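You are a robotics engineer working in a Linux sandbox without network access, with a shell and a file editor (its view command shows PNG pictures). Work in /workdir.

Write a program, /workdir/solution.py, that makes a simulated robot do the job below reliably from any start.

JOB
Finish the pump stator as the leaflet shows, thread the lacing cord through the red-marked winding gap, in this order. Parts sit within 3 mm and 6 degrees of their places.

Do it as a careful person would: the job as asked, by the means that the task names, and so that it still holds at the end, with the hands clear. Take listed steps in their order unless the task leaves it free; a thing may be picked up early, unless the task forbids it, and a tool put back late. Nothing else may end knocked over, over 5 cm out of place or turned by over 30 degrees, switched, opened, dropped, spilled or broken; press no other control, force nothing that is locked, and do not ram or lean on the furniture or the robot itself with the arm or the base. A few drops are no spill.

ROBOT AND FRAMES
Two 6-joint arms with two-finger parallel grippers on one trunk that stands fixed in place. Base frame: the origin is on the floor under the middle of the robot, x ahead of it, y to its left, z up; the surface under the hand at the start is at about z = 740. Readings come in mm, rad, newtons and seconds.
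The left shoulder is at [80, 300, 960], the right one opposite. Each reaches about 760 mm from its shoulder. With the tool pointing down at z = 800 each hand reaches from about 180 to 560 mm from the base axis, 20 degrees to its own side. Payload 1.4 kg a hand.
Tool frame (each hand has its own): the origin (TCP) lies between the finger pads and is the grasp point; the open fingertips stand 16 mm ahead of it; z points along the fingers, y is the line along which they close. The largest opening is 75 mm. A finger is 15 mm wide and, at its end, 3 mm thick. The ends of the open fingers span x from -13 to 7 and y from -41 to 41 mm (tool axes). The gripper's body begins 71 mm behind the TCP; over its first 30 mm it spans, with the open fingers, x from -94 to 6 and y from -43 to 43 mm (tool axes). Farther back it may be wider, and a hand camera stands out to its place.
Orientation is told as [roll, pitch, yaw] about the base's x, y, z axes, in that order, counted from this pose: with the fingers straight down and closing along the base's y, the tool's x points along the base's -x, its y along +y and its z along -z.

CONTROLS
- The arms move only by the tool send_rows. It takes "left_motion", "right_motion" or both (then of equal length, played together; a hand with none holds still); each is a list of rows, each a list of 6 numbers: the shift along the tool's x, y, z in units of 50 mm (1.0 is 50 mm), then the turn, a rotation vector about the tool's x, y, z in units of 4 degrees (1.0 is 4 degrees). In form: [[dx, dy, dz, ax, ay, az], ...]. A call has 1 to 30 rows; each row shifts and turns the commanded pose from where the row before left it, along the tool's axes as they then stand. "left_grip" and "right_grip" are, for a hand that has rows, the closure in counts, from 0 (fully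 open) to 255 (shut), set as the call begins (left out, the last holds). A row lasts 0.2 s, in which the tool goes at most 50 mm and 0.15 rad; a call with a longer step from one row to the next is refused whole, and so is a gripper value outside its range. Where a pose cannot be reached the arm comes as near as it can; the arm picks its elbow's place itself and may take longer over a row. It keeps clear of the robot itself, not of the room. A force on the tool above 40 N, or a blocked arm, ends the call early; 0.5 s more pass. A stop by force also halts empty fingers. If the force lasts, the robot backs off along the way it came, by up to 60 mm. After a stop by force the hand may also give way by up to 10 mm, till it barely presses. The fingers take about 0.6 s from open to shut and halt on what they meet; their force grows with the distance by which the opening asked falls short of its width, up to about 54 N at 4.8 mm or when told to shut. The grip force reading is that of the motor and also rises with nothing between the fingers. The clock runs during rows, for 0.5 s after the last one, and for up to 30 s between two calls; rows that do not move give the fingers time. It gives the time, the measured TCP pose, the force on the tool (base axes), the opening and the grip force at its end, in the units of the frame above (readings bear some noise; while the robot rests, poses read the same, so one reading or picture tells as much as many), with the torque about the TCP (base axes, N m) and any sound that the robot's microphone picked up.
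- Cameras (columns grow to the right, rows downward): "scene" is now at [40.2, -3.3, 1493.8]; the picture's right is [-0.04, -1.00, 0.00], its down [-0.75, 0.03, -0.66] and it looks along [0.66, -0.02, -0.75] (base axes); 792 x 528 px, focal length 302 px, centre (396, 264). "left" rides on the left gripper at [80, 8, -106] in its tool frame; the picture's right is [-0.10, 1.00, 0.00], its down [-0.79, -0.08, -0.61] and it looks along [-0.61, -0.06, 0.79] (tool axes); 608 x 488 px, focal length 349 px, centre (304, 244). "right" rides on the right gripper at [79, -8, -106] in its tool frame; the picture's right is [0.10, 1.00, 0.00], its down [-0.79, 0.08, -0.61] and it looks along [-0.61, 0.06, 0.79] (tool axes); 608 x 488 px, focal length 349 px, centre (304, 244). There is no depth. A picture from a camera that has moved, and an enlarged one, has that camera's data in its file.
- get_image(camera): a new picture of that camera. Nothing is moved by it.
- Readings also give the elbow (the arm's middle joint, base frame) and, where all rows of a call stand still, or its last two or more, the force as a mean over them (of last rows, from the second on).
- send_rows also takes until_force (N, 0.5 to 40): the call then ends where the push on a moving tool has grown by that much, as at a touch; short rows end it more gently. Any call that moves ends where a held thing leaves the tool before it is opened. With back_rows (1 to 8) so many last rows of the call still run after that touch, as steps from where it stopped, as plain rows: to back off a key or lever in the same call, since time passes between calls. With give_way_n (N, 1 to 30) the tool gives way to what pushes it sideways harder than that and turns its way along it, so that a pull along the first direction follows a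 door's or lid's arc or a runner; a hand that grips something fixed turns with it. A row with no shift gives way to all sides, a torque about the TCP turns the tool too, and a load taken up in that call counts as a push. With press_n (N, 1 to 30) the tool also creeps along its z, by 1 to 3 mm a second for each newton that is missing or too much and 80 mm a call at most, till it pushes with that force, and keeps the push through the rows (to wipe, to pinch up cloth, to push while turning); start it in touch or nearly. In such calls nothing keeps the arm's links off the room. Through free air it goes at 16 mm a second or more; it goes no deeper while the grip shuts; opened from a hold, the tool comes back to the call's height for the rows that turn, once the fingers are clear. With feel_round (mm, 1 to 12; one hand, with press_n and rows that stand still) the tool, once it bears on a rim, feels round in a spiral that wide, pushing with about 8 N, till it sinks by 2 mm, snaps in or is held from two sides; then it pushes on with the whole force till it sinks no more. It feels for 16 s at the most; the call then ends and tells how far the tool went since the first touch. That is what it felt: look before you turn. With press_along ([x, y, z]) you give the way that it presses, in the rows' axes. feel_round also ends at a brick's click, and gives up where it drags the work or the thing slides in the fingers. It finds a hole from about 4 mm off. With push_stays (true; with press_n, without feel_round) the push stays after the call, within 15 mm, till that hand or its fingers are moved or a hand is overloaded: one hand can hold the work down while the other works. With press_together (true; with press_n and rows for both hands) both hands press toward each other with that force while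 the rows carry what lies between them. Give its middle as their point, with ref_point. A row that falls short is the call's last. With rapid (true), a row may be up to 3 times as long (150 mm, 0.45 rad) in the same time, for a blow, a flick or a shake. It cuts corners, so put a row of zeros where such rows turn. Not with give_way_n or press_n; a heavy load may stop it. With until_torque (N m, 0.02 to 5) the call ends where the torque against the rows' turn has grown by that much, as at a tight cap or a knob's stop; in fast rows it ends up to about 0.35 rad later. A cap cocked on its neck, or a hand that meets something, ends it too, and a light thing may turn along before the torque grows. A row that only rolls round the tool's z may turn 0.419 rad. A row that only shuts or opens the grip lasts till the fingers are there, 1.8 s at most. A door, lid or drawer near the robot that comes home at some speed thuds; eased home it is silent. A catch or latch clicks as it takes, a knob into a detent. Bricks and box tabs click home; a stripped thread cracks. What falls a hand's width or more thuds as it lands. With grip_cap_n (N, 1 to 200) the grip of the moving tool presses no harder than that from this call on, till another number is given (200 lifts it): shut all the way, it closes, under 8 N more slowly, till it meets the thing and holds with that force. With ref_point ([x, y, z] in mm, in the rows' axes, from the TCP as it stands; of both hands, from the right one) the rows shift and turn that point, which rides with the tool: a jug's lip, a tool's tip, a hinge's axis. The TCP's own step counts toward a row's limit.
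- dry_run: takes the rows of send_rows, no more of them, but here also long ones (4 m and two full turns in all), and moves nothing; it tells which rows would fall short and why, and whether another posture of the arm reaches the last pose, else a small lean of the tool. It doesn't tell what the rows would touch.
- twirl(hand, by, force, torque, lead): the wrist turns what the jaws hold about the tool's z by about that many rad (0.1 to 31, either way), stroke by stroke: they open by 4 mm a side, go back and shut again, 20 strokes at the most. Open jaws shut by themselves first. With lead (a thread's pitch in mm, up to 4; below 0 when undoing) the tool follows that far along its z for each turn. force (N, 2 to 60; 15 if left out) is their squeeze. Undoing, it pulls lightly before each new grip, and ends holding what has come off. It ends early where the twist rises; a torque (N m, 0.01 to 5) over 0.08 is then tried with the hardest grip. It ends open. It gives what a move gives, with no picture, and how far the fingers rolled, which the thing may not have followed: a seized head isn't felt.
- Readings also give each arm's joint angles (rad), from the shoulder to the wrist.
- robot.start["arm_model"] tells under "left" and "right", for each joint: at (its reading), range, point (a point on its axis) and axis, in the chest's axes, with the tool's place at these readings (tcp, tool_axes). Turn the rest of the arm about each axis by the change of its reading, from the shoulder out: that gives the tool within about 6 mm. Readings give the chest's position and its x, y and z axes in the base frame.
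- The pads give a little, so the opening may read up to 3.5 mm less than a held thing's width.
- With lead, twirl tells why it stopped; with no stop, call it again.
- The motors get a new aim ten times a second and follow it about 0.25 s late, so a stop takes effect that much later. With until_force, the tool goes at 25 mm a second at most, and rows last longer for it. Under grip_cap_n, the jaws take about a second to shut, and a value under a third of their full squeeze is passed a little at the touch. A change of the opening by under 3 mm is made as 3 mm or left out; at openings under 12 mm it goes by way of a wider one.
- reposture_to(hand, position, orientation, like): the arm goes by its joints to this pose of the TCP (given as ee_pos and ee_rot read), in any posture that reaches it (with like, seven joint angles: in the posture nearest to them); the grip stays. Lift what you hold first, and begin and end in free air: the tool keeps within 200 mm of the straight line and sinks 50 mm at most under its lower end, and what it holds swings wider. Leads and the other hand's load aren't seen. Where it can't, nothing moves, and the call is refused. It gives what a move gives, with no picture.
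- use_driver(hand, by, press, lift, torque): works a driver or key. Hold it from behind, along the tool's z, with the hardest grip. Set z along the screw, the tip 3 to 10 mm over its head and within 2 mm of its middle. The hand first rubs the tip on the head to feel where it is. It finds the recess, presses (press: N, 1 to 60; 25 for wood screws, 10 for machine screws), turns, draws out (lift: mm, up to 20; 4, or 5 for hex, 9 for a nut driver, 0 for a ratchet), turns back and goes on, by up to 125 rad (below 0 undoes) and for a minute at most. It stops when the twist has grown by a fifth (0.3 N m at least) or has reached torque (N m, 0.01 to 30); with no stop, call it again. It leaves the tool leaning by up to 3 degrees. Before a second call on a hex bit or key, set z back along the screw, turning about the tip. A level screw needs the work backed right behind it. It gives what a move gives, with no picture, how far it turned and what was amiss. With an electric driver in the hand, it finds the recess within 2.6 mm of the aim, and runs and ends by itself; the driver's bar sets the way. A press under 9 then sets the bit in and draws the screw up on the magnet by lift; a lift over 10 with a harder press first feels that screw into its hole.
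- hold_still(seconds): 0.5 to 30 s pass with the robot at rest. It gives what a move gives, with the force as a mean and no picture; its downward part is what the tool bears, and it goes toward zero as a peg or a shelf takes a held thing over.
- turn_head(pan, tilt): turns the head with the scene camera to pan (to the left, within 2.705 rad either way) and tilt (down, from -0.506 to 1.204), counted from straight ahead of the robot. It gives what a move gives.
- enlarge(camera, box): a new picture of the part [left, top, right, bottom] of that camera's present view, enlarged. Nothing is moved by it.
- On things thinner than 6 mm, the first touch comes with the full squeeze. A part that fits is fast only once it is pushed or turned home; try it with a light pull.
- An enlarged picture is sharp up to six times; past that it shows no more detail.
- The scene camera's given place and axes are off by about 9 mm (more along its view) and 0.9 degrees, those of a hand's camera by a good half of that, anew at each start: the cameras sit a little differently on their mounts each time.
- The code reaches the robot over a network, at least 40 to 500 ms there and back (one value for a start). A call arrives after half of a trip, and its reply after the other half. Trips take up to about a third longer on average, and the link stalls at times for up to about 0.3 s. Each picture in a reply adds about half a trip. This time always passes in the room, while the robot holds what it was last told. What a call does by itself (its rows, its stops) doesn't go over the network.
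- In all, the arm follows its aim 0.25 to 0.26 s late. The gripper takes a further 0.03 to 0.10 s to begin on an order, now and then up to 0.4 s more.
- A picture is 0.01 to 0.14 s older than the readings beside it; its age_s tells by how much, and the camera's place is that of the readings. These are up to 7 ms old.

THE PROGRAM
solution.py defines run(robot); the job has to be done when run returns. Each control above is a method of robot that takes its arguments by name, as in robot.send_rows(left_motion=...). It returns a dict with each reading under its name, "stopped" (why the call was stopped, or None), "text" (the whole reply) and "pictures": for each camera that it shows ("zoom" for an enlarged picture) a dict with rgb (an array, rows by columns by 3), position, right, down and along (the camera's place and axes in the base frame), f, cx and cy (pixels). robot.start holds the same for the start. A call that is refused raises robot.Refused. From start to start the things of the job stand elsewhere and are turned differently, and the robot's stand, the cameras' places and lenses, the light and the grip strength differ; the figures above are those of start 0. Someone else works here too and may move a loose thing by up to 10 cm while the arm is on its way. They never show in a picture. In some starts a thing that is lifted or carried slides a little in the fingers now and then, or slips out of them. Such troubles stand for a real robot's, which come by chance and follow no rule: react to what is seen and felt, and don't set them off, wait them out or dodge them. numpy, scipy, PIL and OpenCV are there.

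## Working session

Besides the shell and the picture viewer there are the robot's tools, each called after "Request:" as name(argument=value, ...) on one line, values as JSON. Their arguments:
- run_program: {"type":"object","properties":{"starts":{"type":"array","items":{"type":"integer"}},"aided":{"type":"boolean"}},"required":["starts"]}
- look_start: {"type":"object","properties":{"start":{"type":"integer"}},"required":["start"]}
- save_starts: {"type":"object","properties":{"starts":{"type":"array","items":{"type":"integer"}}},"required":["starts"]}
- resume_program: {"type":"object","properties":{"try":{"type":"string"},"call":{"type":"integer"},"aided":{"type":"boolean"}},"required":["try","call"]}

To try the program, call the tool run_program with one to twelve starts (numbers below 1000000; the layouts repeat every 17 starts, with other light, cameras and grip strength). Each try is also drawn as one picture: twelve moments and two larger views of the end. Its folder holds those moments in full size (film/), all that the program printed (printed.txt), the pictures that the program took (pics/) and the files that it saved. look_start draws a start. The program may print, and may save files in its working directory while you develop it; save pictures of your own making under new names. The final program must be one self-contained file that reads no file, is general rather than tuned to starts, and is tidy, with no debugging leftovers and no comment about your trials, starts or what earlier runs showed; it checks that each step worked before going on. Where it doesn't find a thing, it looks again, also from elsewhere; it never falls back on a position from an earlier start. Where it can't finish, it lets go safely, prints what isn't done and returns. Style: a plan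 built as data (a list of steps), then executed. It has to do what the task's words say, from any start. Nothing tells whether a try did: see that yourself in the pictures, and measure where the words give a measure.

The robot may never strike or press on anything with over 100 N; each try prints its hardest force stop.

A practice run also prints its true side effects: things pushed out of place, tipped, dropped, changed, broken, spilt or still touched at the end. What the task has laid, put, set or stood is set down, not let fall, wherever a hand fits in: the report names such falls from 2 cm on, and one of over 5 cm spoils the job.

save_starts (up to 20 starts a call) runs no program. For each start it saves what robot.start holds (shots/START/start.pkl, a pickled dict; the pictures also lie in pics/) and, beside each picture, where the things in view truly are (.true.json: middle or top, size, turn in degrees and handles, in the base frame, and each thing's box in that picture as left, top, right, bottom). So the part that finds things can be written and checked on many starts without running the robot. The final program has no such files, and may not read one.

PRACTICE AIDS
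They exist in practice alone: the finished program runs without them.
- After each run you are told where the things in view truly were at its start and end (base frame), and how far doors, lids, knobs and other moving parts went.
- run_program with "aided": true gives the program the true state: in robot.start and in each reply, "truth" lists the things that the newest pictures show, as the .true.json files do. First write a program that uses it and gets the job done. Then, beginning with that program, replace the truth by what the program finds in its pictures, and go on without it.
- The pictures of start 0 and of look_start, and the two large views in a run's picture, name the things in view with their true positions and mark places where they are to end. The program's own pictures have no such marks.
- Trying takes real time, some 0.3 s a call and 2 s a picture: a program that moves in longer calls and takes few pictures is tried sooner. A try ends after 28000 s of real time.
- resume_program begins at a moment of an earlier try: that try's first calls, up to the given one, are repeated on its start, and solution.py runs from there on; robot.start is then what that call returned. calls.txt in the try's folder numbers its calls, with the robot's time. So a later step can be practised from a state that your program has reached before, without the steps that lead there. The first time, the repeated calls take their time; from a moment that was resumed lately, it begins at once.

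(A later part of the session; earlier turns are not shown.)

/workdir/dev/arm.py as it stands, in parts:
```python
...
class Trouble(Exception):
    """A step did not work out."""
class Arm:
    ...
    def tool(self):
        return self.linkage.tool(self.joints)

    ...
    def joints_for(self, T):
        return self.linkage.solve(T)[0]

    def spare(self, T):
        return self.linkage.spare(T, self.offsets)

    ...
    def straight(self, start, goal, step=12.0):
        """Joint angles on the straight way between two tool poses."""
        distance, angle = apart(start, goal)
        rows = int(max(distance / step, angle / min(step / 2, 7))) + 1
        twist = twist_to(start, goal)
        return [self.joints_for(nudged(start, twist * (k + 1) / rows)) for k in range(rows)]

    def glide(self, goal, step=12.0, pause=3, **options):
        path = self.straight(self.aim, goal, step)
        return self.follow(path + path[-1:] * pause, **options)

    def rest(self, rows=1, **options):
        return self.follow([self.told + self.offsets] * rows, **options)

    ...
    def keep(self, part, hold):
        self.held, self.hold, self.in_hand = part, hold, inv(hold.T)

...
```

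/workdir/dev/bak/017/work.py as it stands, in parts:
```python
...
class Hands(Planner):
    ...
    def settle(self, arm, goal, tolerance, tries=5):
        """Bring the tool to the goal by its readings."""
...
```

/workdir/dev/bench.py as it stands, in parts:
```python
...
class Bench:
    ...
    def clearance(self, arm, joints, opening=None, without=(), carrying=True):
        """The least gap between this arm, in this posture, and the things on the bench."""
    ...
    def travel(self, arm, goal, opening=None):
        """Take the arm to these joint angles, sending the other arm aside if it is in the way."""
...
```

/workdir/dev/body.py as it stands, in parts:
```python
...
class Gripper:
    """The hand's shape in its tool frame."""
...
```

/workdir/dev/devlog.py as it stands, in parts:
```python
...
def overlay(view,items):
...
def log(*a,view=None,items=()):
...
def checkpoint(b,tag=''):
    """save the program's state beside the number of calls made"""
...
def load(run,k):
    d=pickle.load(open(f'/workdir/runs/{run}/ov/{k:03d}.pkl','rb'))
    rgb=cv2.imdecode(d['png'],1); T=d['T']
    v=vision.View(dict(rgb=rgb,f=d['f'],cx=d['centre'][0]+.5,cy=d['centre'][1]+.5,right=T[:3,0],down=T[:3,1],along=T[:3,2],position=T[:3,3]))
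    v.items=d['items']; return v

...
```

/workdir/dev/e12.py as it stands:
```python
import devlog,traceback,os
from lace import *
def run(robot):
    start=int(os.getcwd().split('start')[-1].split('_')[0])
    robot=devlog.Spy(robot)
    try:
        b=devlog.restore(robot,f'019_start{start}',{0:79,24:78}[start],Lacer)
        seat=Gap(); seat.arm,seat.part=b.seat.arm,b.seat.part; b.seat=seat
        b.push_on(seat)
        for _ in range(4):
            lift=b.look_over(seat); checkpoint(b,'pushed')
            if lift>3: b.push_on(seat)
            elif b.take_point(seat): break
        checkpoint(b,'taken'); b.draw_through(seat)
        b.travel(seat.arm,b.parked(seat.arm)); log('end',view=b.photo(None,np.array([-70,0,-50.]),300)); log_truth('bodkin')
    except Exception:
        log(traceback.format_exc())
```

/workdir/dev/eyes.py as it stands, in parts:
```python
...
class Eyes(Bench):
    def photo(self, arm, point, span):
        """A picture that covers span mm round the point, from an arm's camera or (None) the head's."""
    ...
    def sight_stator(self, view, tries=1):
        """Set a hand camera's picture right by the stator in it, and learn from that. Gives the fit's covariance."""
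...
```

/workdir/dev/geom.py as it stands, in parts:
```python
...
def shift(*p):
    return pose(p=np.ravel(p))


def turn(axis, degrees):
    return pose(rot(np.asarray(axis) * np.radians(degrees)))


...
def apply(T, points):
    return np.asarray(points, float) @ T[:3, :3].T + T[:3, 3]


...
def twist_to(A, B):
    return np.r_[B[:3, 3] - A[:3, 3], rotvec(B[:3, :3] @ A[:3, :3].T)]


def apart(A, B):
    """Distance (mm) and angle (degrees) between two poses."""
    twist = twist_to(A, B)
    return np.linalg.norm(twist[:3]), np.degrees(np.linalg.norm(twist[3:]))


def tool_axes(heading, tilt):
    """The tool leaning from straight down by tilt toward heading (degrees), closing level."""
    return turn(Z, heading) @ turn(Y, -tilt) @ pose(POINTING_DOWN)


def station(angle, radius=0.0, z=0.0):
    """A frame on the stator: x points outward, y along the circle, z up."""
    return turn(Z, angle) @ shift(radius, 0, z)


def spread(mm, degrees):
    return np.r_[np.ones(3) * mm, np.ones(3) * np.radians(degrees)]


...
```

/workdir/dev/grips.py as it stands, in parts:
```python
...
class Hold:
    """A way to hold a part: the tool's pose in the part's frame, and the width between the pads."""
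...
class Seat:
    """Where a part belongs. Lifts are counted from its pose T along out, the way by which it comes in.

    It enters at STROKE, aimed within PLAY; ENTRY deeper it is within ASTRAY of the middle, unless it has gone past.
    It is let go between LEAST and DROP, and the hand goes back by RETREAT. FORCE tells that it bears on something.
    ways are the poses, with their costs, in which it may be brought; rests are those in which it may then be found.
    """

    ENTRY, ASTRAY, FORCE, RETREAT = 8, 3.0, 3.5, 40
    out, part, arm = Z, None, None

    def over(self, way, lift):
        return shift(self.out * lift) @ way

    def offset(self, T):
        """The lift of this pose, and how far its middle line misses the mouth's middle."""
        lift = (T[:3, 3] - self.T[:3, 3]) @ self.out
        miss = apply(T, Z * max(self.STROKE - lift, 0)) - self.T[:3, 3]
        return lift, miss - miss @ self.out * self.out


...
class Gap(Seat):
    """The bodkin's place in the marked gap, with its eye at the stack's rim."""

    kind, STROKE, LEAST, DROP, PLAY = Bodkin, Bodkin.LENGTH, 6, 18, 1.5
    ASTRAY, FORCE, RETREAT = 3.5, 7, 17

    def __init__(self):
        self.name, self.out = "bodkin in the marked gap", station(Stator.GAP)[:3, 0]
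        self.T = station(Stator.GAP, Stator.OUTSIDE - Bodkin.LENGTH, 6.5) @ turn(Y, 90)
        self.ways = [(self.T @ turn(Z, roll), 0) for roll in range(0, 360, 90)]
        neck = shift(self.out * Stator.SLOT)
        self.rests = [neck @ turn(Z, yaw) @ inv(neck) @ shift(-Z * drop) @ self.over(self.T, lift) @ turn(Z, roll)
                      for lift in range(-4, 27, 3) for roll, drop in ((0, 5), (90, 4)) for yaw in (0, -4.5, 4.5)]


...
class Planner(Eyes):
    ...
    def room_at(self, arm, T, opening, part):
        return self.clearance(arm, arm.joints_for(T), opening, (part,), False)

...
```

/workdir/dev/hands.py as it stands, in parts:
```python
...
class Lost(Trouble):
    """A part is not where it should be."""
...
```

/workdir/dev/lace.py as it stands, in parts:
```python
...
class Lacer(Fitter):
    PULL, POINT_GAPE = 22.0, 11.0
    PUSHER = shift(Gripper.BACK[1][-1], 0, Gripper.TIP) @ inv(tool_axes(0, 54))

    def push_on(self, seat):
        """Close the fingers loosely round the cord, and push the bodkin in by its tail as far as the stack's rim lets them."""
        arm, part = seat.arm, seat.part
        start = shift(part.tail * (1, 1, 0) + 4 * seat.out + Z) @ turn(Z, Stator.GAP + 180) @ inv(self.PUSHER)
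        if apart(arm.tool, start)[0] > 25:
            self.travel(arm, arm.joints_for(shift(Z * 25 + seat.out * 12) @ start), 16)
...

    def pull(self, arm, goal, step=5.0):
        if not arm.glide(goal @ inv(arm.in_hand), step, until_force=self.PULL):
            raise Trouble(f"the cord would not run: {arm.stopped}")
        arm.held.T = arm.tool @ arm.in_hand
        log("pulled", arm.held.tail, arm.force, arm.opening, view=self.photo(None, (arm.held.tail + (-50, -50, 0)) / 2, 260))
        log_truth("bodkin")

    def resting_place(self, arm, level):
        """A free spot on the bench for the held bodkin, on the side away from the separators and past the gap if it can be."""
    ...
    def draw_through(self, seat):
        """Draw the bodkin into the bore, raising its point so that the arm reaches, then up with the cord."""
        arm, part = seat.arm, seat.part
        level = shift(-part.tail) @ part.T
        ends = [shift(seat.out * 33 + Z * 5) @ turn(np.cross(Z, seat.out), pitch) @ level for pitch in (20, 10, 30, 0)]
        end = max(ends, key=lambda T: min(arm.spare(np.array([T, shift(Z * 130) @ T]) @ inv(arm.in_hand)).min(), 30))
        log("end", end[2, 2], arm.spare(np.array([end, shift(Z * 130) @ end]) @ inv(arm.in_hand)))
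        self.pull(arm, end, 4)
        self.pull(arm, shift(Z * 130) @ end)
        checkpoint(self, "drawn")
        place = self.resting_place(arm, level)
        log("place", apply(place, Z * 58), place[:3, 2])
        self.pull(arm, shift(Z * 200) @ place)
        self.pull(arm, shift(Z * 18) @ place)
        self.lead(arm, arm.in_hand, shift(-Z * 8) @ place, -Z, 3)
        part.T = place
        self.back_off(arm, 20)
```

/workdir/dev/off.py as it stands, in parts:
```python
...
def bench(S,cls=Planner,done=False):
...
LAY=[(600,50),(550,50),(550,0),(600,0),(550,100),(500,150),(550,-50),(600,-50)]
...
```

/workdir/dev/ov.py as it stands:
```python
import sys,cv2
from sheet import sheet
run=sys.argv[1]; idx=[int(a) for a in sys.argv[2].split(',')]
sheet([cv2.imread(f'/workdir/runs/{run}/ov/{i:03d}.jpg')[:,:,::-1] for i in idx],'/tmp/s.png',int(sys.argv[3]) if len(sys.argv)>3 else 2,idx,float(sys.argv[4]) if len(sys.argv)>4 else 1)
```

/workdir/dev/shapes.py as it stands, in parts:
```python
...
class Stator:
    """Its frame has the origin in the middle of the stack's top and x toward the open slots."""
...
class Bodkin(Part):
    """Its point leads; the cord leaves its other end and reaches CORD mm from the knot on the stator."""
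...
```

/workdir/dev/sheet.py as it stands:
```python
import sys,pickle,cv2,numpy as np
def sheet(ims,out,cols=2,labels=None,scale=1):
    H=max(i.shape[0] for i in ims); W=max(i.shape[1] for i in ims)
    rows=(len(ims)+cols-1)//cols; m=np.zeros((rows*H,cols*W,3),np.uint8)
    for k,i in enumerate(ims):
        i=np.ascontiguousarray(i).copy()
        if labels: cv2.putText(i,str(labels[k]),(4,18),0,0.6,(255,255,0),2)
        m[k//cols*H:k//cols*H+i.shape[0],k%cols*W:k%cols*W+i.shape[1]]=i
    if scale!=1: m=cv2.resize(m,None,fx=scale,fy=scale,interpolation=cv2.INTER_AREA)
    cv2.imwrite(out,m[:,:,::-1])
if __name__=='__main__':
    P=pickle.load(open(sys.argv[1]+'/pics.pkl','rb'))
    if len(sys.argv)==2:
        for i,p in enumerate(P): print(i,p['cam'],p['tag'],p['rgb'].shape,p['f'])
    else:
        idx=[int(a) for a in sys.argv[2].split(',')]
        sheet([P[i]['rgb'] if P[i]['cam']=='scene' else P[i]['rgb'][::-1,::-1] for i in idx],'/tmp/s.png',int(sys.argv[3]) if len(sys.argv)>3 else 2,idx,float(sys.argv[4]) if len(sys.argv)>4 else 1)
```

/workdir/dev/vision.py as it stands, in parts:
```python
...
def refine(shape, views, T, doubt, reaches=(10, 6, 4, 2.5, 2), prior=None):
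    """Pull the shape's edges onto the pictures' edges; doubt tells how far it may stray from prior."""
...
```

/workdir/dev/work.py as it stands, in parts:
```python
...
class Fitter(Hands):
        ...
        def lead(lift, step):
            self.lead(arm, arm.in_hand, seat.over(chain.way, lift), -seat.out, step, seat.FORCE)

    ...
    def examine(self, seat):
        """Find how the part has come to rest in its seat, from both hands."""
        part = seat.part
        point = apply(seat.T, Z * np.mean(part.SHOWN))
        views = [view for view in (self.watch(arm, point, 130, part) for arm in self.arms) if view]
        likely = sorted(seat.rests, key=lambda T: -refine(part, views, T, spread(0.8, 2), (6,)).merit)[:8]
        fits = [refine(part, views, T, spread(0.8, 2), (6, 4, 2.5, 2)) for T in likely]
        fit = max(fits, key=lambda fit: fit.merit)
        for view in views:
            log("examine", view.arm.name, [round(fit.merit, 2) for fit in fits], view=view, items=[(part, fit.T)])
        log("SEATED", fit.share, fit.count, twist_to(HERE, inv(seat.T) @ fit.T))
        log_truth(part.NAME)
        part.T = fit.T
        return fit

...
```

```bash
cd /workdir/dev; cut -c1-250 ../runs/020_start0/log.txt; ls ../runs/020_start0/ov | grep jpg | tr '\n' ' '; ./py ov.py 020_start0 1,2,3,5 2 1
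```

```text
  254 c0 t0 wall clock 1798961484.49 
  258 c80 t175   settle [ 1.62 -0.24  2.58] [ 2.32  1.07 -0.84] 
  260 c81 t176   settle [1.54 0.26 2.57] [-0.75 -0.2  -0.71] 
  262 c82 t178   settle [-0.68  0.31 -0.79] [-0.34 -0.1  -1.15] 
  263 c83 t178 pinch [ov1]
  266 c84 t180 cord 2.30 
  266 c84 t180   lead 20.43 [-0.94  0.94 -0.5 ] lag [1.12 0.11 3.05] [ 0.62  0.78 -0.65] 
  269 c85 t181   lead 16.46 [-1.08  1.08 -4.76] lag [ 0.67  0.69 -1.27] [-2.19 -1.37  0.62] 
  271 c86 t182   lead 12.80 [-1.15  1.15 -4.4 ] lag [ 0.42  1.44 -2.76] [-2.58 -1.5   0.79] 
  275 c87 t183   lead 8.52 [-0.49  0.49 -3.23] lag [ 0.44  1.05 -3.33] [-2.3  -2.04  1.22] 
  278 c88 t185   lead 3.95 [-0.22  0.22 -2.06] lag [ 0.12  0.57 -3.42] [-2.51 -1.68  0.8 ] 
  281 c89 t186   lead 0.99 [ 0.03 -0.03 -2.1 ] lag [-0.05  0.12 -4.23] [-2.91 -1.79  1.23] 
  283 c90 t186 pushed [ov2]
  293 c93 t190   option 2 37 2.87 14.27 
  305 c96 t200 stator right 0.60 213 [ 0.48  2.59  1.02  0.08 -0.07  0.37] [ov3]
  307 c97 t200 stator right 0.63 225 [0.05 0.01 0.01 0.02 0.02 0.09] [ov4]
  308 c97 t200 examine right [(0.58), (0.45), (0.45), (0.45), (0.45), (0.45), (0.43), (0.43)] [ov5]
  308 c97 t200 SEATED 0.66 29 [ 5.1  -2.23 -0.77 -4.24  0.71 -0.01] 
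  308 c97 t200 TRUTH lacing bodkin [564.0, 12.0, 836.0] yaw -134.00 tilt 0 [835.0, 838.0] 
  308 c97 t200 CHECKPOINT 97 pushed 
  308 c97 t200   option 2 37 2.05 9.96 
  308 c97 t200   lead 22.56 [0.7  4.67 0.  ] lag [ 0.22  0.58 -2.06] [-2.72 -1.86 -0.58] 
  311 c98 t203   lead 13.74 [1.07 2.3  0.  ] lag [ 0.98  1.02 -3.24] [0.51 0.03 0.18] 
  313 c99 t205   lead 6.95 [-0.44  0.59  0.  ] lag [ 0.1   0.71 -3.32] [ 0.    0.07 -0.01] 
  314 c100 t206   lead 4.35 [-0.14  0.2   0.  ] lag [ 0.13  0.68 -4.19] [-1.75 -0.68 -0.09] 
  316 c101 t207   lead -0.33 [0.47 0.02 0.  ] lag [ 0.66  0.61 -2.01] [1.93 0.71 0.14] 
  318 c102 t207 stator right 0.69 104 [ 0.09 -0.13 -0.19 -0.07 -0.08 -0.08] [ov6]
  318 c102 t207   lead 13.86 [ 0.51 -0.06  0.  ] lag [ 0.65  0.62 -2.01] [1.93 0.71 0.14] 
  320 c103 t209   lead 12.73 [-0.41 -0.47  0.  ] lag [ 0.05  0.17 -4.88] [0.53 0.57 0.76] 
  321 c104 t211   lead 6.19 [ 0.84 -0.14  0.  ] lag [ 1.05  0.22 -2.34] [1.28 0.76 0.15] 
  323 c105 t212   lead 5.22 [-0.38 -0.27  0.  ] lag [ 0.33 -0.   -4.46] [0.48 0.58 1.08] 
  324 c106 t213   lead 0.57 [0.65 0.15 0.  ] lag [ 1.13  0.25 -2.42] [1.54 1.11 0.4 ] 
  325 c107 t213 astride [ov7]
  331 c109 t215 closed 0.00 [ov8]
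  337 c111 t220   option 2 37 2.87 12.46 
  341 c113 t222 stator right 0.60 184 [ 0.97  1.02  1.31  0.11 -0.05  0.32] [ov9]
  343 c114 t222 stator right 0.66 208 [ 0.02  0.08  0.01 -0.08 -0.03 -0.06] [ov10]
  343 c114 t222 examine right [(0.35), (0.39), (0.34), (0.31), (0.39), (0.4), (0.41), (0.4)] [ov11]
  343 c114 t222 SEATED 0.52 16 [ 4.   -0.9  14.03 -4.9   4.89 89.94] 
  343 c114 t222 TRUTH lacing bodkin [554.0, -1.0, 836.0] yaw -128.00 tilt 0 [835.0, 838.0] 
  343 c114 t222 CHECKPOINT 114 pushed 
  351 c116 t228 stator right 0.75 160 [-0.86 -1.51 -1.88 -0.48  0.09  0.12] [ov12]
  354 c117 t231   settle [ 2.62  1.2  -0.48] [-2.66 -1.35  0.58] 
  357 c118 t233   settle [-1.14 -0.73 -2.62] [-3.42 -1.68  0.63] 
  359 c119 t234   settle [-1.34 -0.65 -1.32] [-0.45 -0.55  1.  ] 
  361 c120 t236   settle [-0.42 -0.13  0.16] [1.13 0.3  0.25] 
  361 c121 t236 pinch [ov13]
  366 c122 t238 cord 2.00 
  366 c122 t238   lead 18.76 [-4.04  4.04  0.67] lag [-0.4  -0.17 -3.28] [-0.87 -0.41  0.66] 
  371 c123 t239   lead 15.76 [-2.51  2.51  0.87] lag [ 0.2   0.63 -2.84] [-2.93 -1.62  0.91] 
  375 c124 t240   lead 12.02 [-1.17  1.17  0.75] lag [ 0.69  0.49 -2.61] [-2.08 -1.62  1.27] 
  379 c125 t241   lead 8.20 [-0.88  0.88  0.74] lag [ 0.65  0.8  -2.32] [-2.06 -1.35  0.83] 
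  384 c126 t243   lead 4.25 [-0.69  0.69  0.33] lag [ 0.52  1.   -2.44] [-2.53 -1.8   0.68] 
  390 c127 t244   lead 1.91 [-0.33  0.33  0.12] lag [ 0.7   1.05 -2.51] [-2.38 -1.83  0.27] 
  394 c128 t245   lead -0.25 [ 0.02 -0.02  0.43] lag [ 0.73  0.65 -2.18] [-3.29 -2.02  0.76] 
  395 c129 t245 pushed [ov14]
  403 c132 t250   option 2 37 2.87 12.85 
  408 c134 t254 stator right 0.63 231 [0.4  1.3  0.47 0.01 0.01 0.19] [ov15]
  410 c135 t254 stator right 0.65 231 [ 0.01 -0.04  0.01  0.02 -0.    0.08] [ov16]
  410 c135 t254 examine right [(0.65), (0.39), (0.39), (0.39), (0.39), (0.39), (0.39), (0.39)] [ov17]
  410 c135 t254 SEATED 0.75 33 [ 5.08 -2.41 -3.81 -4.6   0.56 -0.06] 
  410 c135 t254 TRUTH lacing bodkin [566.0, 14.0, 836.0] yaw -134.00 tilt 0 [835.0, 838.0] 
  410 c135 t254 CHECKPOINT 135 pushed 
  410 c135 t254   option 2 37 3.93 6.22 
  410 c135 t254   option 2 40 2.03 18.94 
  410 c135 t254   option 3 37 3.39 7.12 
  410 c135 t254   option 4 37 2.79 8.02 
  411 c135 t254   lead 22.20 [1.11 5.54 0.  ] lag [ 0.19  0.81 -1.69] [-4.27 -2.85 -0.73] 
  413 c136 t258   lead 15.09 [0.3  2.91 0.  ] lag [-0.    1.51 -4.58] [-2.4  -1.9   0.33] 
  415 c137 t259   lead 4.30 [ 1.18 -0.69  0.  ] lag [ 1.02 -0.34 -1.33] [2.92 1.87 0.6 ] 
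  416 c138 t260   lead 0.95 [1.13 0.71 0.  ] lag [ 1.67  0.66 -0.48] [-2.64 -1.5  -0.03] 
  418 c139 t260 stator right 0.77 134 [ 1.   -0.66  0.6  -0.22 -0.25  0.01] [ov18]
  418 c139 t260   lead 14.38 [2.01 0.17 0.  ] lag [ 1.67  0.66 -0.49] [-2.64 -1.5  -0.03] 
  420 c140 t263   lead 14.59 [ 0.27 -0.56  0.  ] lag [ 1.14  0.03 -4.7 ] [-1.86 -1.09  0.43] 
  421 c141 t264   lead 10.96 [-0.42 -0.88  0.  ] lag [ 0.62 -0.63 -5.07] [2.41 1.57 0.9 ] 
  423 c142 t265   lead 2.27 [1.48 0.12 0.  ] lag [ 2.27 -0.15 -0.38] [2.87 1.84 0.29] 
  424 c143 t267   lead 3.89 [-0.27 -1.29  0.  ] lag [ 1.4  -1.5  -4.27] [-3.45 -1.85 -0.19] 
  426 c144 t268   lead -0.88 [ 0.08 -0.2   0.  ] lag [ 1.59 -1.18 -2.  ] [4.07 2.73 0.71] 
  427 c145 t268 astride [ov19]
  432 c147 t270 closed 0.00 [ov20]
  437 c149 t274   option 2 37 2.87 11.23 
  441 c151 t276 stator right 0.65 198 [ 1.48  0.39  1.41  0.08 -0.16  0.09] [ov21]
  443 c152 t276 stator right 0.66 202 [-0.01 -0.01 -0.01 -0.01  0.01  0.03] [ov22]
  443 c152 t276 examine right [(0.49), (0.48), (0.44), (0.42), (0.43), (0.45), (0.41), (0.44)] [ov23]
  443 c152 t276 SEATED 0.64 21 [ 4.09  0.49 26.04  3.85 -4.01 89.93] 
  443 c152 t276 TRUTH lacing bodkin [557.0, 7.0, 836.0] yaw -142.00 tilt 0 [835.0, 838.0] 
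  443 c152 t276 CHECKPOINT 152 pushed 
  450 c154 t283 stator right 0.78 165 [-0.1  -1.04 -2.05 -0.08  0.14 -0.13] [ov24]
  453 c155 t286   settle [ 1.99  1.79 -1.51] [-2.05 -1.64  0.55] 
  454 c156 t287   settle [0.41 0.58 0.1 ] [-1.19 -0.92  0.51] 
  454 c157 t287 pinch [ov25]
  456 c158 t289 cord 2.00 
  456 c158 t289   lead 31.58 [ 3.58 -3.58  0.66] lag [ 2.1   1.32 -1.01] [-1.35 -1.1   0.09] 
  458 c159 t290   lead 25.77 [ 1.97 -1.97 -1.35] lag [ 0.64  0.25 -2.68] [-2.1  -1.23  0.65] 
  459 c160 t292   lead 22.24 [ 0.97 -0.97 -0.43] lag [ 0.79  0.77 -2.31] [-2.54 -1.05  0.34] 
  461 c161 t293   lead 18.91 [ 0.75 -0.75 -0.52] lag [ 1.41  1.1  -2.56] [-2.79 -1.46  0.51] 
  464 c162 t294   lead 14.61 [ 0.51 -0.51 -0.2 ] lag [ 1.26  0.83 -2.45] [-2.7  -1.95  0.79] 
  467 c163 t296   lead 10.59 [-0.12  0.12  0.02] lag [ 0.81  1.24 -2.32] [-2.23 -1.44  0.5 ] 
  469 c164 t297   lead 6.25 [ 0.12 -0.12 -0.28] lag [ 0.78  0.81 -2.58] [-2.59 -1.66  0.67] 
  472 c165 t298   lead 3.39 [ 0.08 -0.08  0.05] lag [ 0.97  0.99 -2.39] [-2.7  -1.79  0.71] 
  475 c166 t299   lead 0.78 [ 0.23 -0.23 -0.04] lag [ 1.07  0.73 -2.46] [-2.54 -2.11  0.78] 
  476 c167 t299 pushed [ov26]
  487 c170 t304 CHECKPOINT 170 taken 
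  487 c170 t304 end 0.00 [15.65 15.66] 
  500 c172 t314 STOPPED stopped in row 14 (right hand): the force on the tool passed its limit at 60 N (the readings are from after the stop); the commanded pose is now the measured one 
  500 c172 t314 Traceback (most recent call last):
  File "/workdir/dev/e12.py", line 14, in run
    checkpoint(b,'taken'); b.draw_through(seat)
                           ~~~~~~~~~~~~~~^^^^^^
  File "/workdir/dev/lace.py", line 98, in draw_through
    self.pull(arm, end, 4)
    ~~~~~~~~~^^^^^^^^^^^^^
  File "/workdir/dev/lace.py", line 73, in pull
    raise Trouble(f"the cord would not run: {arm.stopped}")
arm.Trouble: the cord would not run: stopped in row 14 (right hand): the force on the tool passed its limit at 60 N (the readings are from after the stop); the commanded pose is now the measured one
 
001.jpg 002.jpg 003.jpg 004.jpg 005.jpg 006.jpg 007.jpg 008.jpg 009.jpg 010.jpg 011.jpg 012.jpg 013.jpg 014.jpg 015.jpg 016.jpg 017.jpg 018.jpg 019.jpg 020.jpg 021.jpg 022.jpg 023.jpg 024.jpg 025.jpg 026.jpg 
```

View /tmp/s.png

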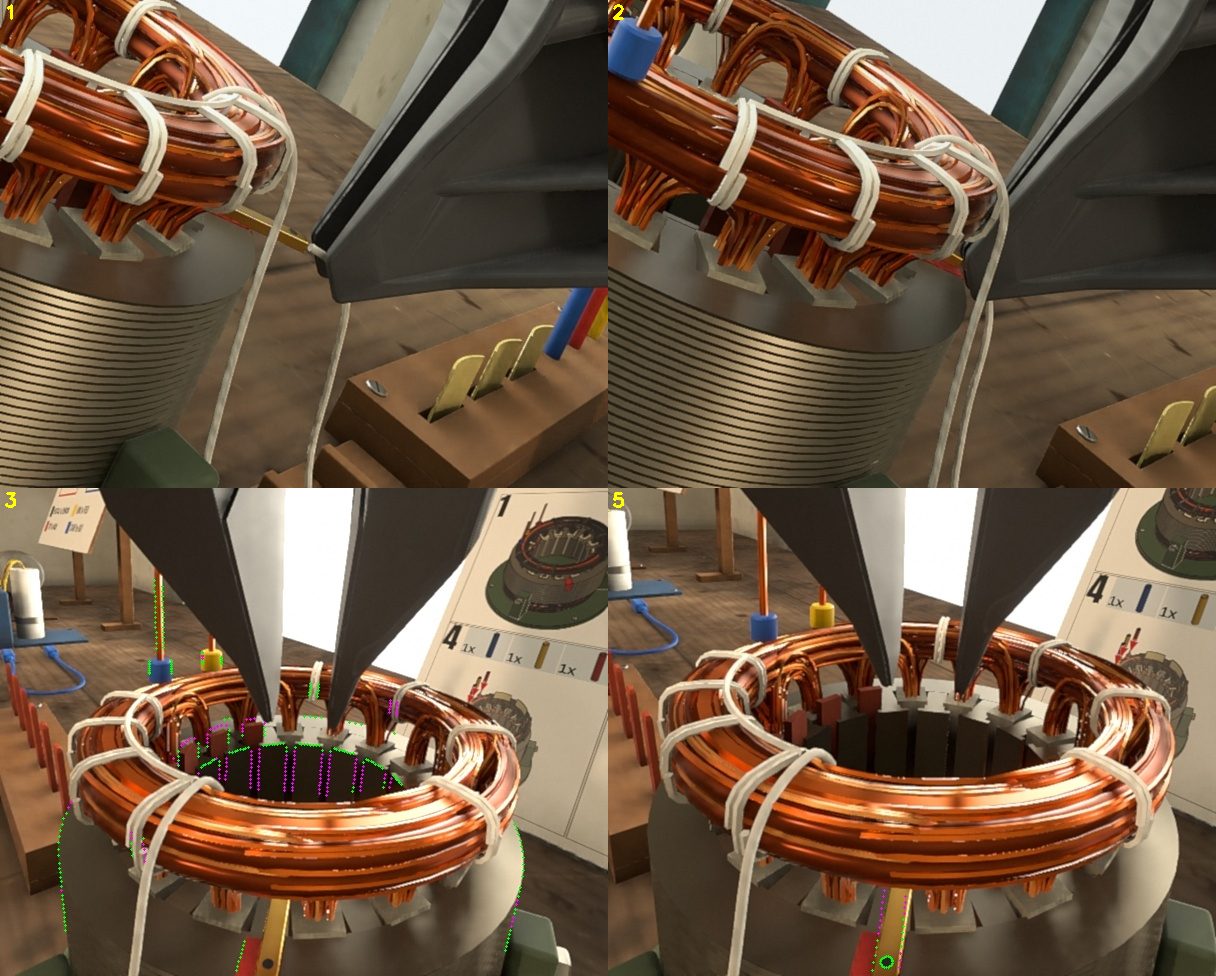

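```bash
cd /workdir/dev; ./py ov.py 020_start0 7,8,19,20,11,23 2 0.9
```

```text
(no output)
```

View /tmp/s.png

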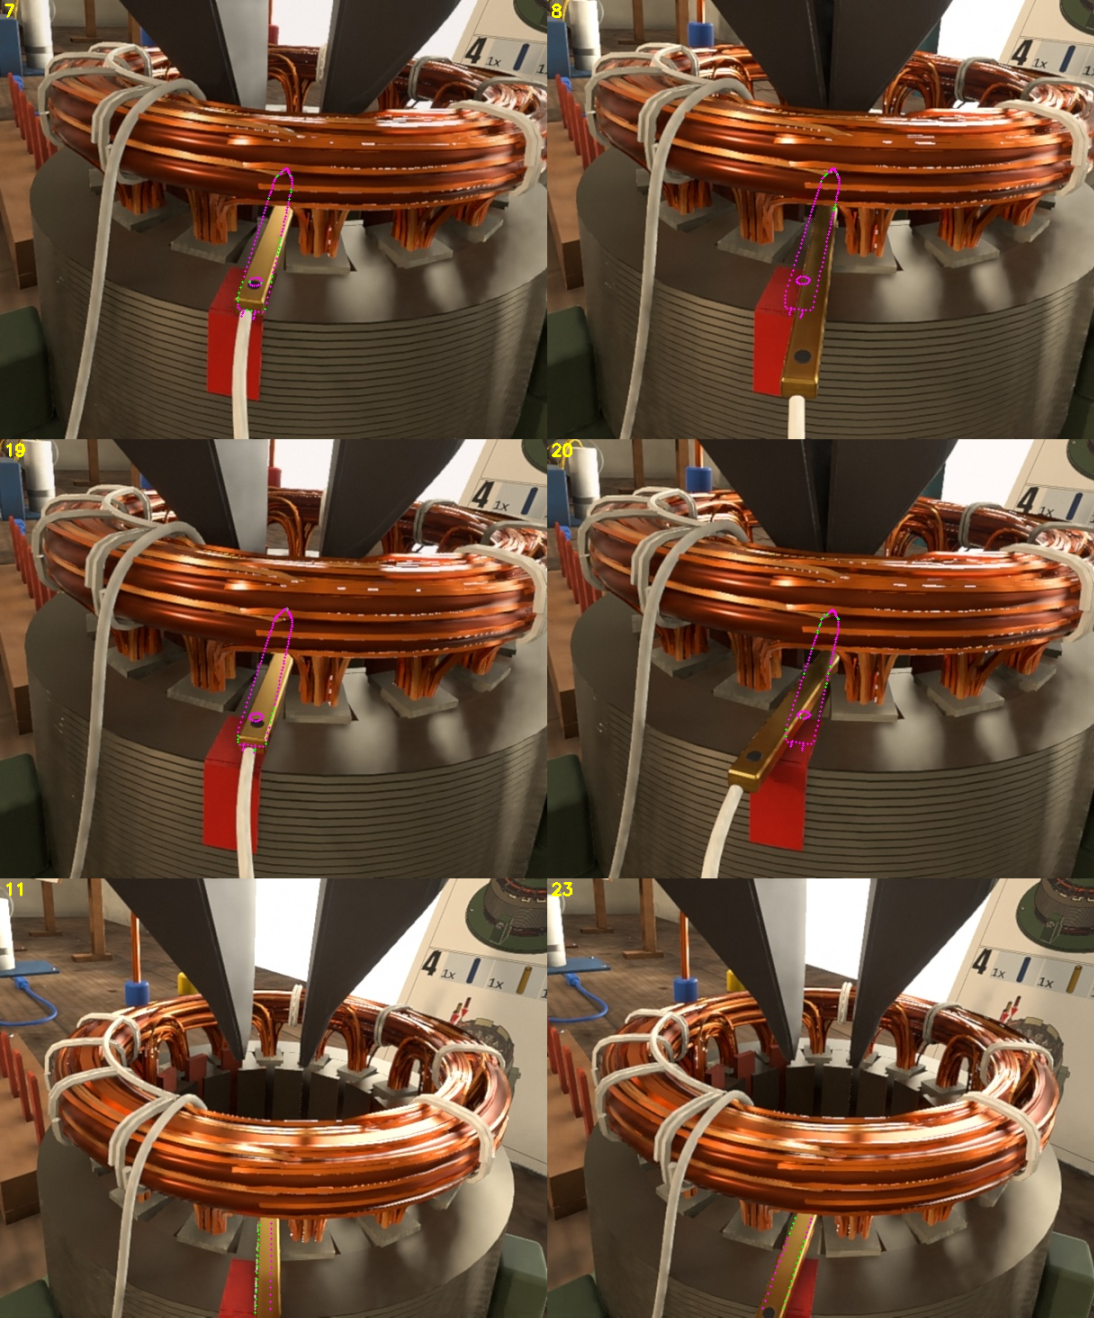

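```bash
cd /workdir/dev; cat > /tmp/t4.py <<'E'
import devlog,pickle,time
devlog.STATE['offline']=True
from lace import *
from sheet import sheet
b=pickle.load(open('/workdir/runs/020_start0/cp/97.pkl','rb'))
seat=Gap(); part=Bodkin(HERE)
truth={5:(564,12,-134),7:(564,12,-134),8:(554,-1,-128),17:(566,14,-134),19:(566,14,-134),20:(557,7,-142),11:(554,-1,-128),23:(557,7,-142)}
ims=[]
for k,(x,y,yaw) in truth.items():
    v=devlog.load('020_start0',k); v.screens=[b.stator.solid]
    t=time.time()
    doubt=np.r_[2.5,2.5,0.4,np.radians([.5,.5,4])]
    likely=sorted(seat.rests,key=lambda T:-refine(part,[v],T,doubt,(9,5)).merit)[:8]
    fits=[refine(part,[v],T,doubt,(9,5,3,2,2)) for T in likely]
    f=max(fits,key=lambda f:f.merit); c=apply(f.T,part.middle)
    print(k,round(f.share,2),f.count,(c[:2]+(595,45)-(x,y)).round(1),round(np.degrees(np.arctan2(f.T[1,2],f.T[0,2]))-yaw,1),'flat' if abs(f.T[2,0])>.7 else 'edge',[round(g.merit,2) for g in fits],round(time.time()-t,1))
    ims.append(devlog.overlay(v,[(part,f.T)])[200:,130:430])
sheet(ims,'/tmp/s.png',4,list(truth),1)
E
./py /tmp/t4.py
```

```text
5 0.77 33 [-1.2  0.3] 2.5 flat [np.float64(0.66), np.float64(0.66), np.float64(0.65), np.float64(0.48), np.float64(0.47), np.float64(0.46), np.float64(0.46), np.float64(0.46)] 0.5
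7 0.68 41 [1.4 1.4] -0.0 edge [np.float64(0.66), np.float64(0.65), np.float64(0.59), np.float64(0.65), np.float64(0.6), np.float64(0.64), np.float64(0.53), np.float64(0.53)] 0.5
8 0.74 84 [-1.5 -0.5] 0.2 flat [np.float64(0.6), np.float64(0.36), np.float64(0.35), np.float64(0.33), np.float64(0.3), np.float64(0.34), np.float64(0.35), np.float64(0.29)] 0.6
17 0.82 36 [-1.   0.8] 3.2 flat [np.float64(0.68), np.float64(0.43), np.float64(0.44), np.float64(0.42), np.float64(0.45), np.float64(0.45), np.float64(0.45), np.float64(0.43)] 0.5
19 0.69 40 [-0.4 -1.5] 0.5 edge [np.float64(0.54), np.float64(0.45), np.float64(0.45), np.float64(0.47), np.float64(0.46), np.float64(0.44), np.float64(0.61), np.float64(0.41)] 0.6
20 0.53 52 [-1.5 -0.7] 2.7 flat [np.float64(0.44), np.float64(0.3), np.float64(0.31), np.float64(0.29), np.float64(0.28), np.float64(0.26), np.float64(0.26), np.float64(0.26)] 0.6
11 0.57 17 [4.6 6.3] -1.3 flat [np.float64(0.43), np.float64(0.47), np.float64(0.46), np.float64(0.43), np.float64(0.46), np.float64(0.46), np.float64(0.46), np.float64(0.46)] 0.5
23 0.82 27 [-0.4 -0.1] 0.0 edge [np.float64(0.57), np.float64(0.58), np.float64(0.56), np.float64(0.58), np.float64(0.57), np.float64(0.58), np.float64(0.56), np.float64(0.59)] 0.5
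```

View /tmp/s.png

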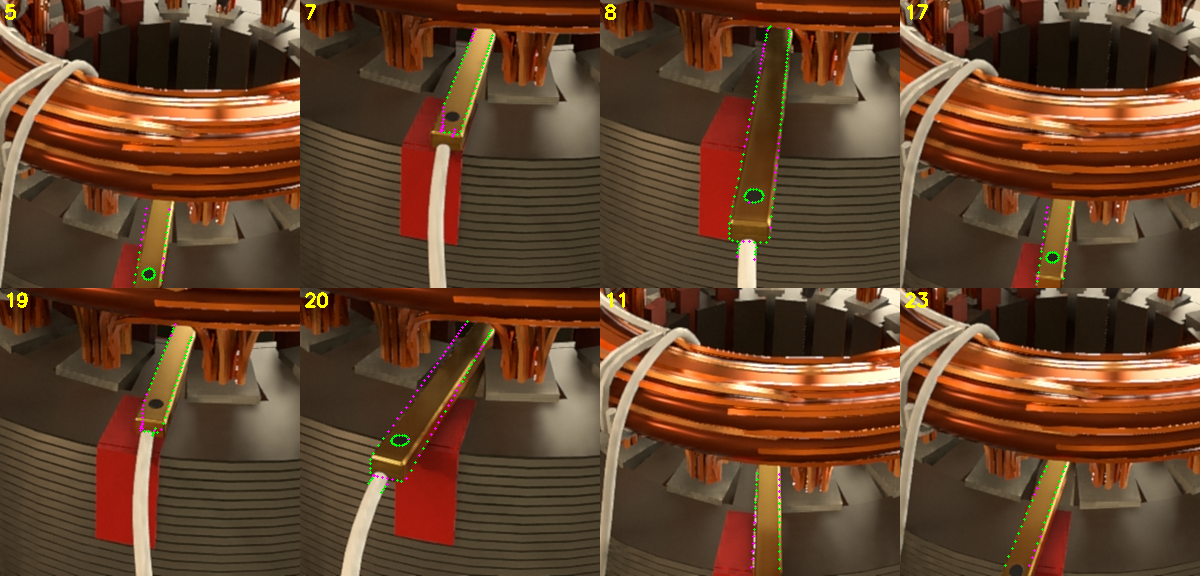

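```bash
cd /workdir/dev; python3 - <<'E'
s=open('lace.py').read()
a=s.index("    PULL, POINT_GAPE"); z=s.index("    def pull(self")
new='''    PULL = 22.0
    PUSHER = shift(Gripper.BACK[1][-1], 0, Gripper.TIP) @ inv(tool_axes(0, 54))
    WIDE, NARROW = 18.0, 8.0

    def push_on(self, seat):
        """Close the fingers loosely round the cord, and push the bodkin in by its tail as far as the stack's rim lets them."""
        arm, part = seat.arm, seat.part
        start = shift(part.tail * (1, 1, 0) + 3 * seat.out + Z * 2) @ turn(Z, Stator.GAP + 180) @ inv(self.PUSHER)
        if apart(arm.tool, start)[0] > 25:
            self.travel(arm, arm.joints_for(shift(Z * 20 + seat.out * 12) @ start), 16)
            self.sight_stator(self.photo(arm, part.tail, 150), 12)
        self.settle(arm, start, 1.5)
        log("pinch", view=self.photo(arm.partner, part.tail, 120))
        arm.rest(4, opening=2.6)
        log("cord", arm.opening)
        goal = station(Stator.GAP, Stator.OUTSIDE - 3.5, 3) @ turn(Z, 180)
        self.lead(arm, self.PUSHER, goal, -seat.out, 4, seat.FORCE, 0.4)
        log("pushed", view=self.photo(arm.partner, part.centre, 120))
        arm.rest(4, opening=12)
        arm.glide(seat.over(arm.aim, 8), 5, 0)
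        arm.glide(shift(Z * 35 + seat.out * 12) @ arm.aim, 8, 0)

    def bore_poses(self, seat):
        """The tool's poses in the bore, as near the gap as its fingers get when they are wide and when they are narrow."""
        arm = seat.arm
        for tilt in range(22, 48, 2):
            tools = [station(Stator.GAP, radius, -3) @ tool_axes(180, tilt) @ shift(-Gripper.FRONT, 0, -Gripper.TIP)
                     for radius in range(29, 8, -1)]
            poses = [next((tool for tool in tools if self.room_at(arm, tool, opening, seat.part) > gap), None)
                     for opening, gap in ((self.WIDE, 1.2), (self.NARROW, -1.0))]
            if poses[0] is not None and arm.spare(np.array([poses[0], shift(Z * 36) @ poses[0]])).min() > 4:
                log("bore", tilt, [apply(T, (7, 0, 16)) @ seat.out for T in poses], arm.spare(poses[0]))
                return poses
        raise Trouble("the bodkin's point can't be reached")

    def look_over(self, seat, tool):
        """From over the ring, find how far the bodkin still stands out of the gap."""
        arm = seat.arm
        self.travel(arm, arm.joints_for(shift(Z * 55 + seat.out * 40) @ tool), self.WIDE)
        self.sight_stator(self.photo(arm, Z * 15 + seat.out * 25, 170), 12)
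        if self.examine(seat).share < 0.45:
            raise Lost(seat.part)
        return seat.offset(seat.part.T)[0]

    def take_point(self, seat, wide, narrow):
        """Grip the bodkin behind its taper, where it stands out into the bore."""
        arm, part = seat.arm, seat.part
        arm.glide(shift(Z * 50) @ wide, pause=0)
        self.settle(arm, shift(Z * 16) @ wide, 2.5)
        self.sight_stator(self.photo(arm, Z * 15 + seat.out * 25, 150), 4)
        self.lead(arm, HERE, wide, -Z, 4)
        arm.rest(3, opening=self.NARROW)
        arm.glide(narrow @ inv(arm.tool) @ arm.aim, 2)
        log("astride", twist_to(narrow, arm.tool), arm.force, view=self.photo(arm, part.centre, 100))
        arm.rest(4, opening=0)
        log("closed", arm.opening, twist_to(narrow, arm.tool), arm.force, view=self.photo(arm, part.centre, 100))
        if arm.opening < 1.2:
            arm.rest(3, opening=self.NARROW)
            arm.glide(shift(Z * 40) @ wide, 8)
            return False
        part.T = shift(-Z * 5) @ seat.over(seat.T, seat.offset(part.T)[0])
        arm.keep(part, Hold(inv(part.T) @ arm.tool, arm.opening + 1.5))
        return True

    def change_ends(self, seat):
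        """Bring the bodkin, let go in the gap, into the fingers by its point."""
        wide, narrow = self.bore_poses(seat)
        edge = apply(narrow, (Gripper.FRONT, 0, Gripper.TIP - 5)) @ seat.out
        for attempt in range(6):
            self.push_on(seat)
            bite = edge - (Stator.OUTSIDE - Bodkin.LENGTH + self.look_over(seat, wide))
            log("bite", bite)
            checkpoint(self, "pushed")
            if bite > 11 - 2 * attempt:
                if self.take_point(seat, wide, narrow):
                    return
                self.look_over(seat, wide)
        raise Trouble("the fingers keep missing the bodkin's point")

'''
open('lace.py','w').write(s[:a]+new+s[z:])
s=open('grips.py').read()
s=s.replace('''    ENTRY, ASTRAY, FORCE, RETREAT = 8, 3.0, 3.5, 40
''','''    ENTRY, ASTRAY, FORCE, RETREAT, LOOSE = 8, 3.0, 3.5, 40, spread(0.8, 2)
''').replace('''    ASTRAY, FORCE, RETREAT = 3.5, 7, 17
''','''    ASTRAY, FORCE, RETREAT, LOOSE = 3.5, 7, 17, np.r_[2.5, 2.5, 0.4, np.radians([0.5, 0.5, 4])]
''')
open('grips.py','w').write(s)
s=open('work.py').read()
s=s.replace("-refine(part, views, T, spread(0.8, 2), (6,)).merit","-refine(part, views, T, seat.LOOSE, (8, 4)).merit").replace("refine(part, views, T, spread(0.8, 2), (6, 4, 2.5, 2))","refine(part, views, T, seat.LOOSE, (8, 5, 3, 2))")
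open('work.py','w').write(s)
s=open('e12.py').read()
a=s.index("        b.push_on(seat)\n"); z=s.index("        checkpoint(b,'taken')")
open('e12.py','w').write(s[:a]+"        b.change_ends(seat)\n"+s[z:])
E
cat > /tmp/t5.py <<'E'
from off import *
from lace import *
for S in LAY:
    b=bench(S,Lacer,True); seat=Gap(); seat.arm=b.arms[1]; seat.part=Bodkin(seat.T); print(S); w,n=b.bore_poses(seat)
    print('   edge',apply(n,(7,0,11))@seat.out)
E
./py /tmp/t5.py; ./py -c "import e12"
```

```text
(600, 50)
    2 c0 t0 bore 38 [(16.0), (21.0)] 19.07 
   edge 24.078307376628292
(550, 50)
    2 c0 t0 bore 26 [(27.0), (29.0)] 17.67 
   edge 31.191855733945385
(550, 0)
    2 c0 t0 bore 22 [(29.0), (29.0)] 26.99 
   edge 30.87303296707956
(600, 0)
    2 c0 t0 bore 32 [(22.0), (26.999999999999996)] 21.35 
   edge 29.649596321166023
(550, 100)
    3 c0 t0 bore 34 [(20.0), (24.999999999999996)] 18.51 
   edge 27.795964517353728
(500, 150)
    4 c0 t0 bore 32 [(22.0), (26.999999999999996)] 15.22 
   edge 29.649596321166023
(550, -50)
    4 c0 t0 bore 22 [(29.0), (29.0)] 48.55 
   edge 30.87303296707956
(600, -50)
    4 c0 t0 bore 26 [(27.0), (29.0)] 19.24 
   edge 31.191855733945385
```

```bash
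cd /workdir/dev; python3 - <<'E'
s=open('lace.py').read()
s=s.replace("if poses[0] is not None and arm.spare(np.array([poses[0], shift(Z * 36) @ poses[0]])).min() > 4:","if poses[0] is not None and arm.spare(poses[0]) > 8:")
s=s.replace('''        arm.glide(shift(Z * 50) @ wide, pause=0)
        self.settle(arm, shift(Z * 16) @ wide, 2.5)
        self.sight_stator(self.photo(arm, Z * 15 + seat.out * 25, 150), 4)
        self.lead(arm, HERE, wide, -Z, 4)
''','''        arm.glide(shift(Z * 52 + seat.out * 22) @ wide, pause=0)
        self.settle(arm, shift(Z * 3) @ wide @ shift(-Z * 18), 2.5)
        self.sight_stator(self.photo(arm, Z * 15 + seat.out * 25, 150), 4)
        self.lead(arm, HERE, wide, wide[:3, 2], 4, seat.FORCE)
''')
s=s.replace("            arm.glide(shift(Z * 40) @ wide, 8)\n","            arm.glide(shift(Z * 52 + seat.out * 22) @ wide, 8)\n")
a=s.index("        ends = [shift(seat.out * 33"); z=s.index('        checkpoint(self, "drawn")')
s=s[:a]+'''        ways = [np.array([shift(seat.out * radius + Z * height) @ turn(np.cross(Z, seat.out), pitch) @ level
                          for radius, height in ((34, 5), (38, 50), (70, 200))]) for pitch in (20, 10, 30, 0)]
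        way = max(ways, key=lambda way: min(arm.spare(way @ inv(arm.in_hand)).min(), 30))
        log("way", way[0][2, 2], arm.spare(way @ inv(arm.in_hand)))
        for goal in way:
            self.pull(arm, goal, 4)
'''+s[z:]
open('lace.py','w').write(s)
E
cat > /tmp/t5.py <<'E'
from off import *
from lace import *
for S in LAY:
    b=bench(S,Lacer,True); seat=Gap(); arm=seat.arm=b.arms[1]; part=seat.part=Bodkin(shift(-Z*5)@seat.over(seat.T,-2)); b.parts.append(part); print(S); w,n=b.bore_poses(seat)
    print('   edge',apply(n,(7,0,11))@seat.out, [(round(arm.spare(T)),round(b.room_at(arm,T,18,part),1)) for T in (shift(Z*52+seat.out*22)@w,shift(Z*55+seat.out*40)@w,shift(Z*3)@w@shift(-Z*18))])
    arm.keep(part,Hold(inv(part.T)@n,5)); arm.opening=3.5
    level = shift(-part.tail) @ part.T
    ways = [np.array([shift(seat.out * radius + Z * height) @ turn(np.cross(Z, seat.out), pitch) @ level
                          for radius, height in ((34, 5), (38, 50), (70, 200))]) for pitch in (20, 10, 30, 0)]
    way = max(ways, key=lambda way: min(arm.spare(way @ inv(arm.in_hand)).min(), 30))
    print('   pitch',np.degrees(np.arcsin(-way[0][2,2])).round(),arm.spare(way@inv(arm.in_hand)))
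    path=arm.straight(n,way[0]@inv(arm.in_hand),6)
    print('   ',[(round(arm.spare(arm.linkage.tool(j))),round(b.clearance(arm,j,3.5,carrying=False),1),apply(arm.linkage.tool(j)@arm.in_hand,Z*58)[2].round(1)) for j in path])
    t=time.time(); T=b.resting_place(arm,level); print('   place',apply(T,Z*58).round(),T[:3,3].round(),round(time.time()-t,1))
E
./py /tmp/t5.py | sed 's/np.float64//g'; ./py -c "import e12"
```

```text
(600, 50)
    1 c0 t0 bore 36 [(18.0), (23.999999999999996)] 12.29 
   edge 26.938926261462363 [(19, (20.0)), (34, (20.0)), (18, (5.6))]
   pitch 30.0 [95.13 90.98 60.08]
    [(27, (1.6), (1.6)), (36, (3.7), (1.7)), (45, (5.9), (1.9)), (53, (8.0), (2.1)), (61, (9.9), (2.4)), (69, (11.8), (2.8)), (76, (13.4), (3.2)), (83, (15.0), (3.7)), (89, (16.4), (4.3)), (95, (17.6), (5.0))]
   place [-158.   28.  -93.] [-117.   69.  -93.] 0.3
(550, 50)
    2 c0 t0 bore 24 [(27.999999999999996), (29.0)] 9.64 
   edge 31.033683215379 [(14, (17.1)), (30, (20.1)), (11, (5.2))]
   pitch 30.0 [100.13  91.79  48.04]
    [(20, (5.7), (1.6)), (30, (7.9), (1.7)), (39, (10.2), (1.9)), (48, (12.4), (2.1)), (57, (14.6), (2.4)), (66, (16.7), (2.8)), (75, (18.8), (3.2)), (84, (20.7), (3.7)), (92, (22.5), (4.3)), (100, (22.0), (5.0))]
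   place [-138.  -24.  -93.] [-138.   34.  -93.] 0.3
(550, 0)
    2 c0 t0 bore 22 [(29.0), (29.0)] 26.99 
   edge 30.87303296707956 [(30, (17.0)), (45, (20.2)), (28, (5.5))]
   pitch 30.0 [116.49 106.81  57.42]
    [(36, (6.9), (1.6)), (46, (9.2), (1.7)), (55, (11.4), (1.9)), (64, (13.7), (2.1)), (73, (15.9), (2.4)), (82, (18.1), (2.8)), (91, (20.1), (3.2)), (100, (22.1), (3.7)), (108, (22.1), (4.3)), (116, (22.0), (5.0))]
   place [-130.    0.  -93.] [-130.   58.  -93.] 0.3
(600, 0)
    3 c0 t0 bore 30 [(23.0), (29.0)] 13.58 
   edge 31.5 [(18, (18.1)), (33, (20.0)), (17, (5.7))]
   pitch 30.0 [102.14  95.58  56.26]
    [(28, (1.9), (1.6)), (37, (4.1), (1.7)), (46, (6.3), (1.9)), (55, (8.5), (2.2)), (64, (10.6), (2.5)), (72, (12.6), (2.8)), (80, (14.4), (3.2)), (88, (16.2), (3.8)), (95, (17.7), (4.3)), (102, (19.1), (5.0))]
   place [-148.   26.  -93.] [-107.   67.  -93.] 0.2
(550, 100)
    4 c0 t0 bore 32 [(22.0), (26.999999999999996)] 11.47 
   edge 29.649596321166023 [(18, (18.4)), (33, (20.0)), (16, (5.2))]
   pitch 30.0 [99.34 93.89 59.21]
    [(26, (2.1), (1.6)), (35, (4.3), (1.7)), (44, (6.6), (1.9)), (53, (8.6), (2.2)), (62, (10.7), (2.4)), (70, (12.6), (2.8)), (78, (14.4), (3.2)), (86, (16.1), (3.7)), (93, (17.6), (4.3)), (99, (19.0), (5.0))]
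   place [-160.    0.  -93.] [-119.   41.  -93.] 0.4
(500, 150)
    6 c0 t0 bore 32 [(22.0), (26.999999999999996)] 15.22 
   edge 29.649596321166023 [(21, (18.4)), (37, (20.0)), (20, (5.2))]
   pitch 30.0 [103.48  97.99  63.04]
    [(30, (2.1), (1.6)), (39, (4.3), (1.7)), (48, (6.6), (1.9)), (57, (8.6), (2.2)), (66, (10.7), (2.4)), (74, (12.6), (2.8)), (82, (14.4), (3.2)), (90, (16.1), (3.7)), (97, (17.6), (4.3)), (103, (19.0), (5.0))]
   place [-132.  -48.  -93.] [-132.   10.  -93.] 0.4
(550, -50)
    6 c0 t0 bore 22 [(29.0), (29.0)] 48.55 
   edge 30.87303296707956 [(50, (17.0)), (65, (20.2)), (49, (5.5))]
   pitch 20.0 [95.14 83.9  30.96]
    [(55, (8.5), (1.9)), (62, (12.4), (2.3)), (69, (16.1), (2.7)), (75, (19.5), (3.2)), (82, (20.2), (3.7)), (89, (20.3), (4.3)), (95, (18.9), (5.0))]
   place [-122.   44.  -93.] [-107.  100.  -93.] 0.2
(600, -50)
    7 c0 t0 bore 24 [(27.999999999999996), (29.0)] 11.65 
   edge 31.033683215379 [(15, (17.1)), (29, (20.1)), (13, (5.2))]
   pitch 30.0 [98.13 89.3  42.79]
    [(21, (5.7), (1.6)), (30, (7.9), (1.7)), (39, (10.2), (1.9)), (48, (12.4), (2.1)), (57, (14.6), (2.4)), (66, (16.7), (2.8)), (74, (18.8), (3.2)), (82, (20.7), (3.7)), (90, (22.5), (4.3)), (98, (22.0), (5.0))]
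   place [-148.   26.  -93.] [-119.   76.  -93.] 0.2
```

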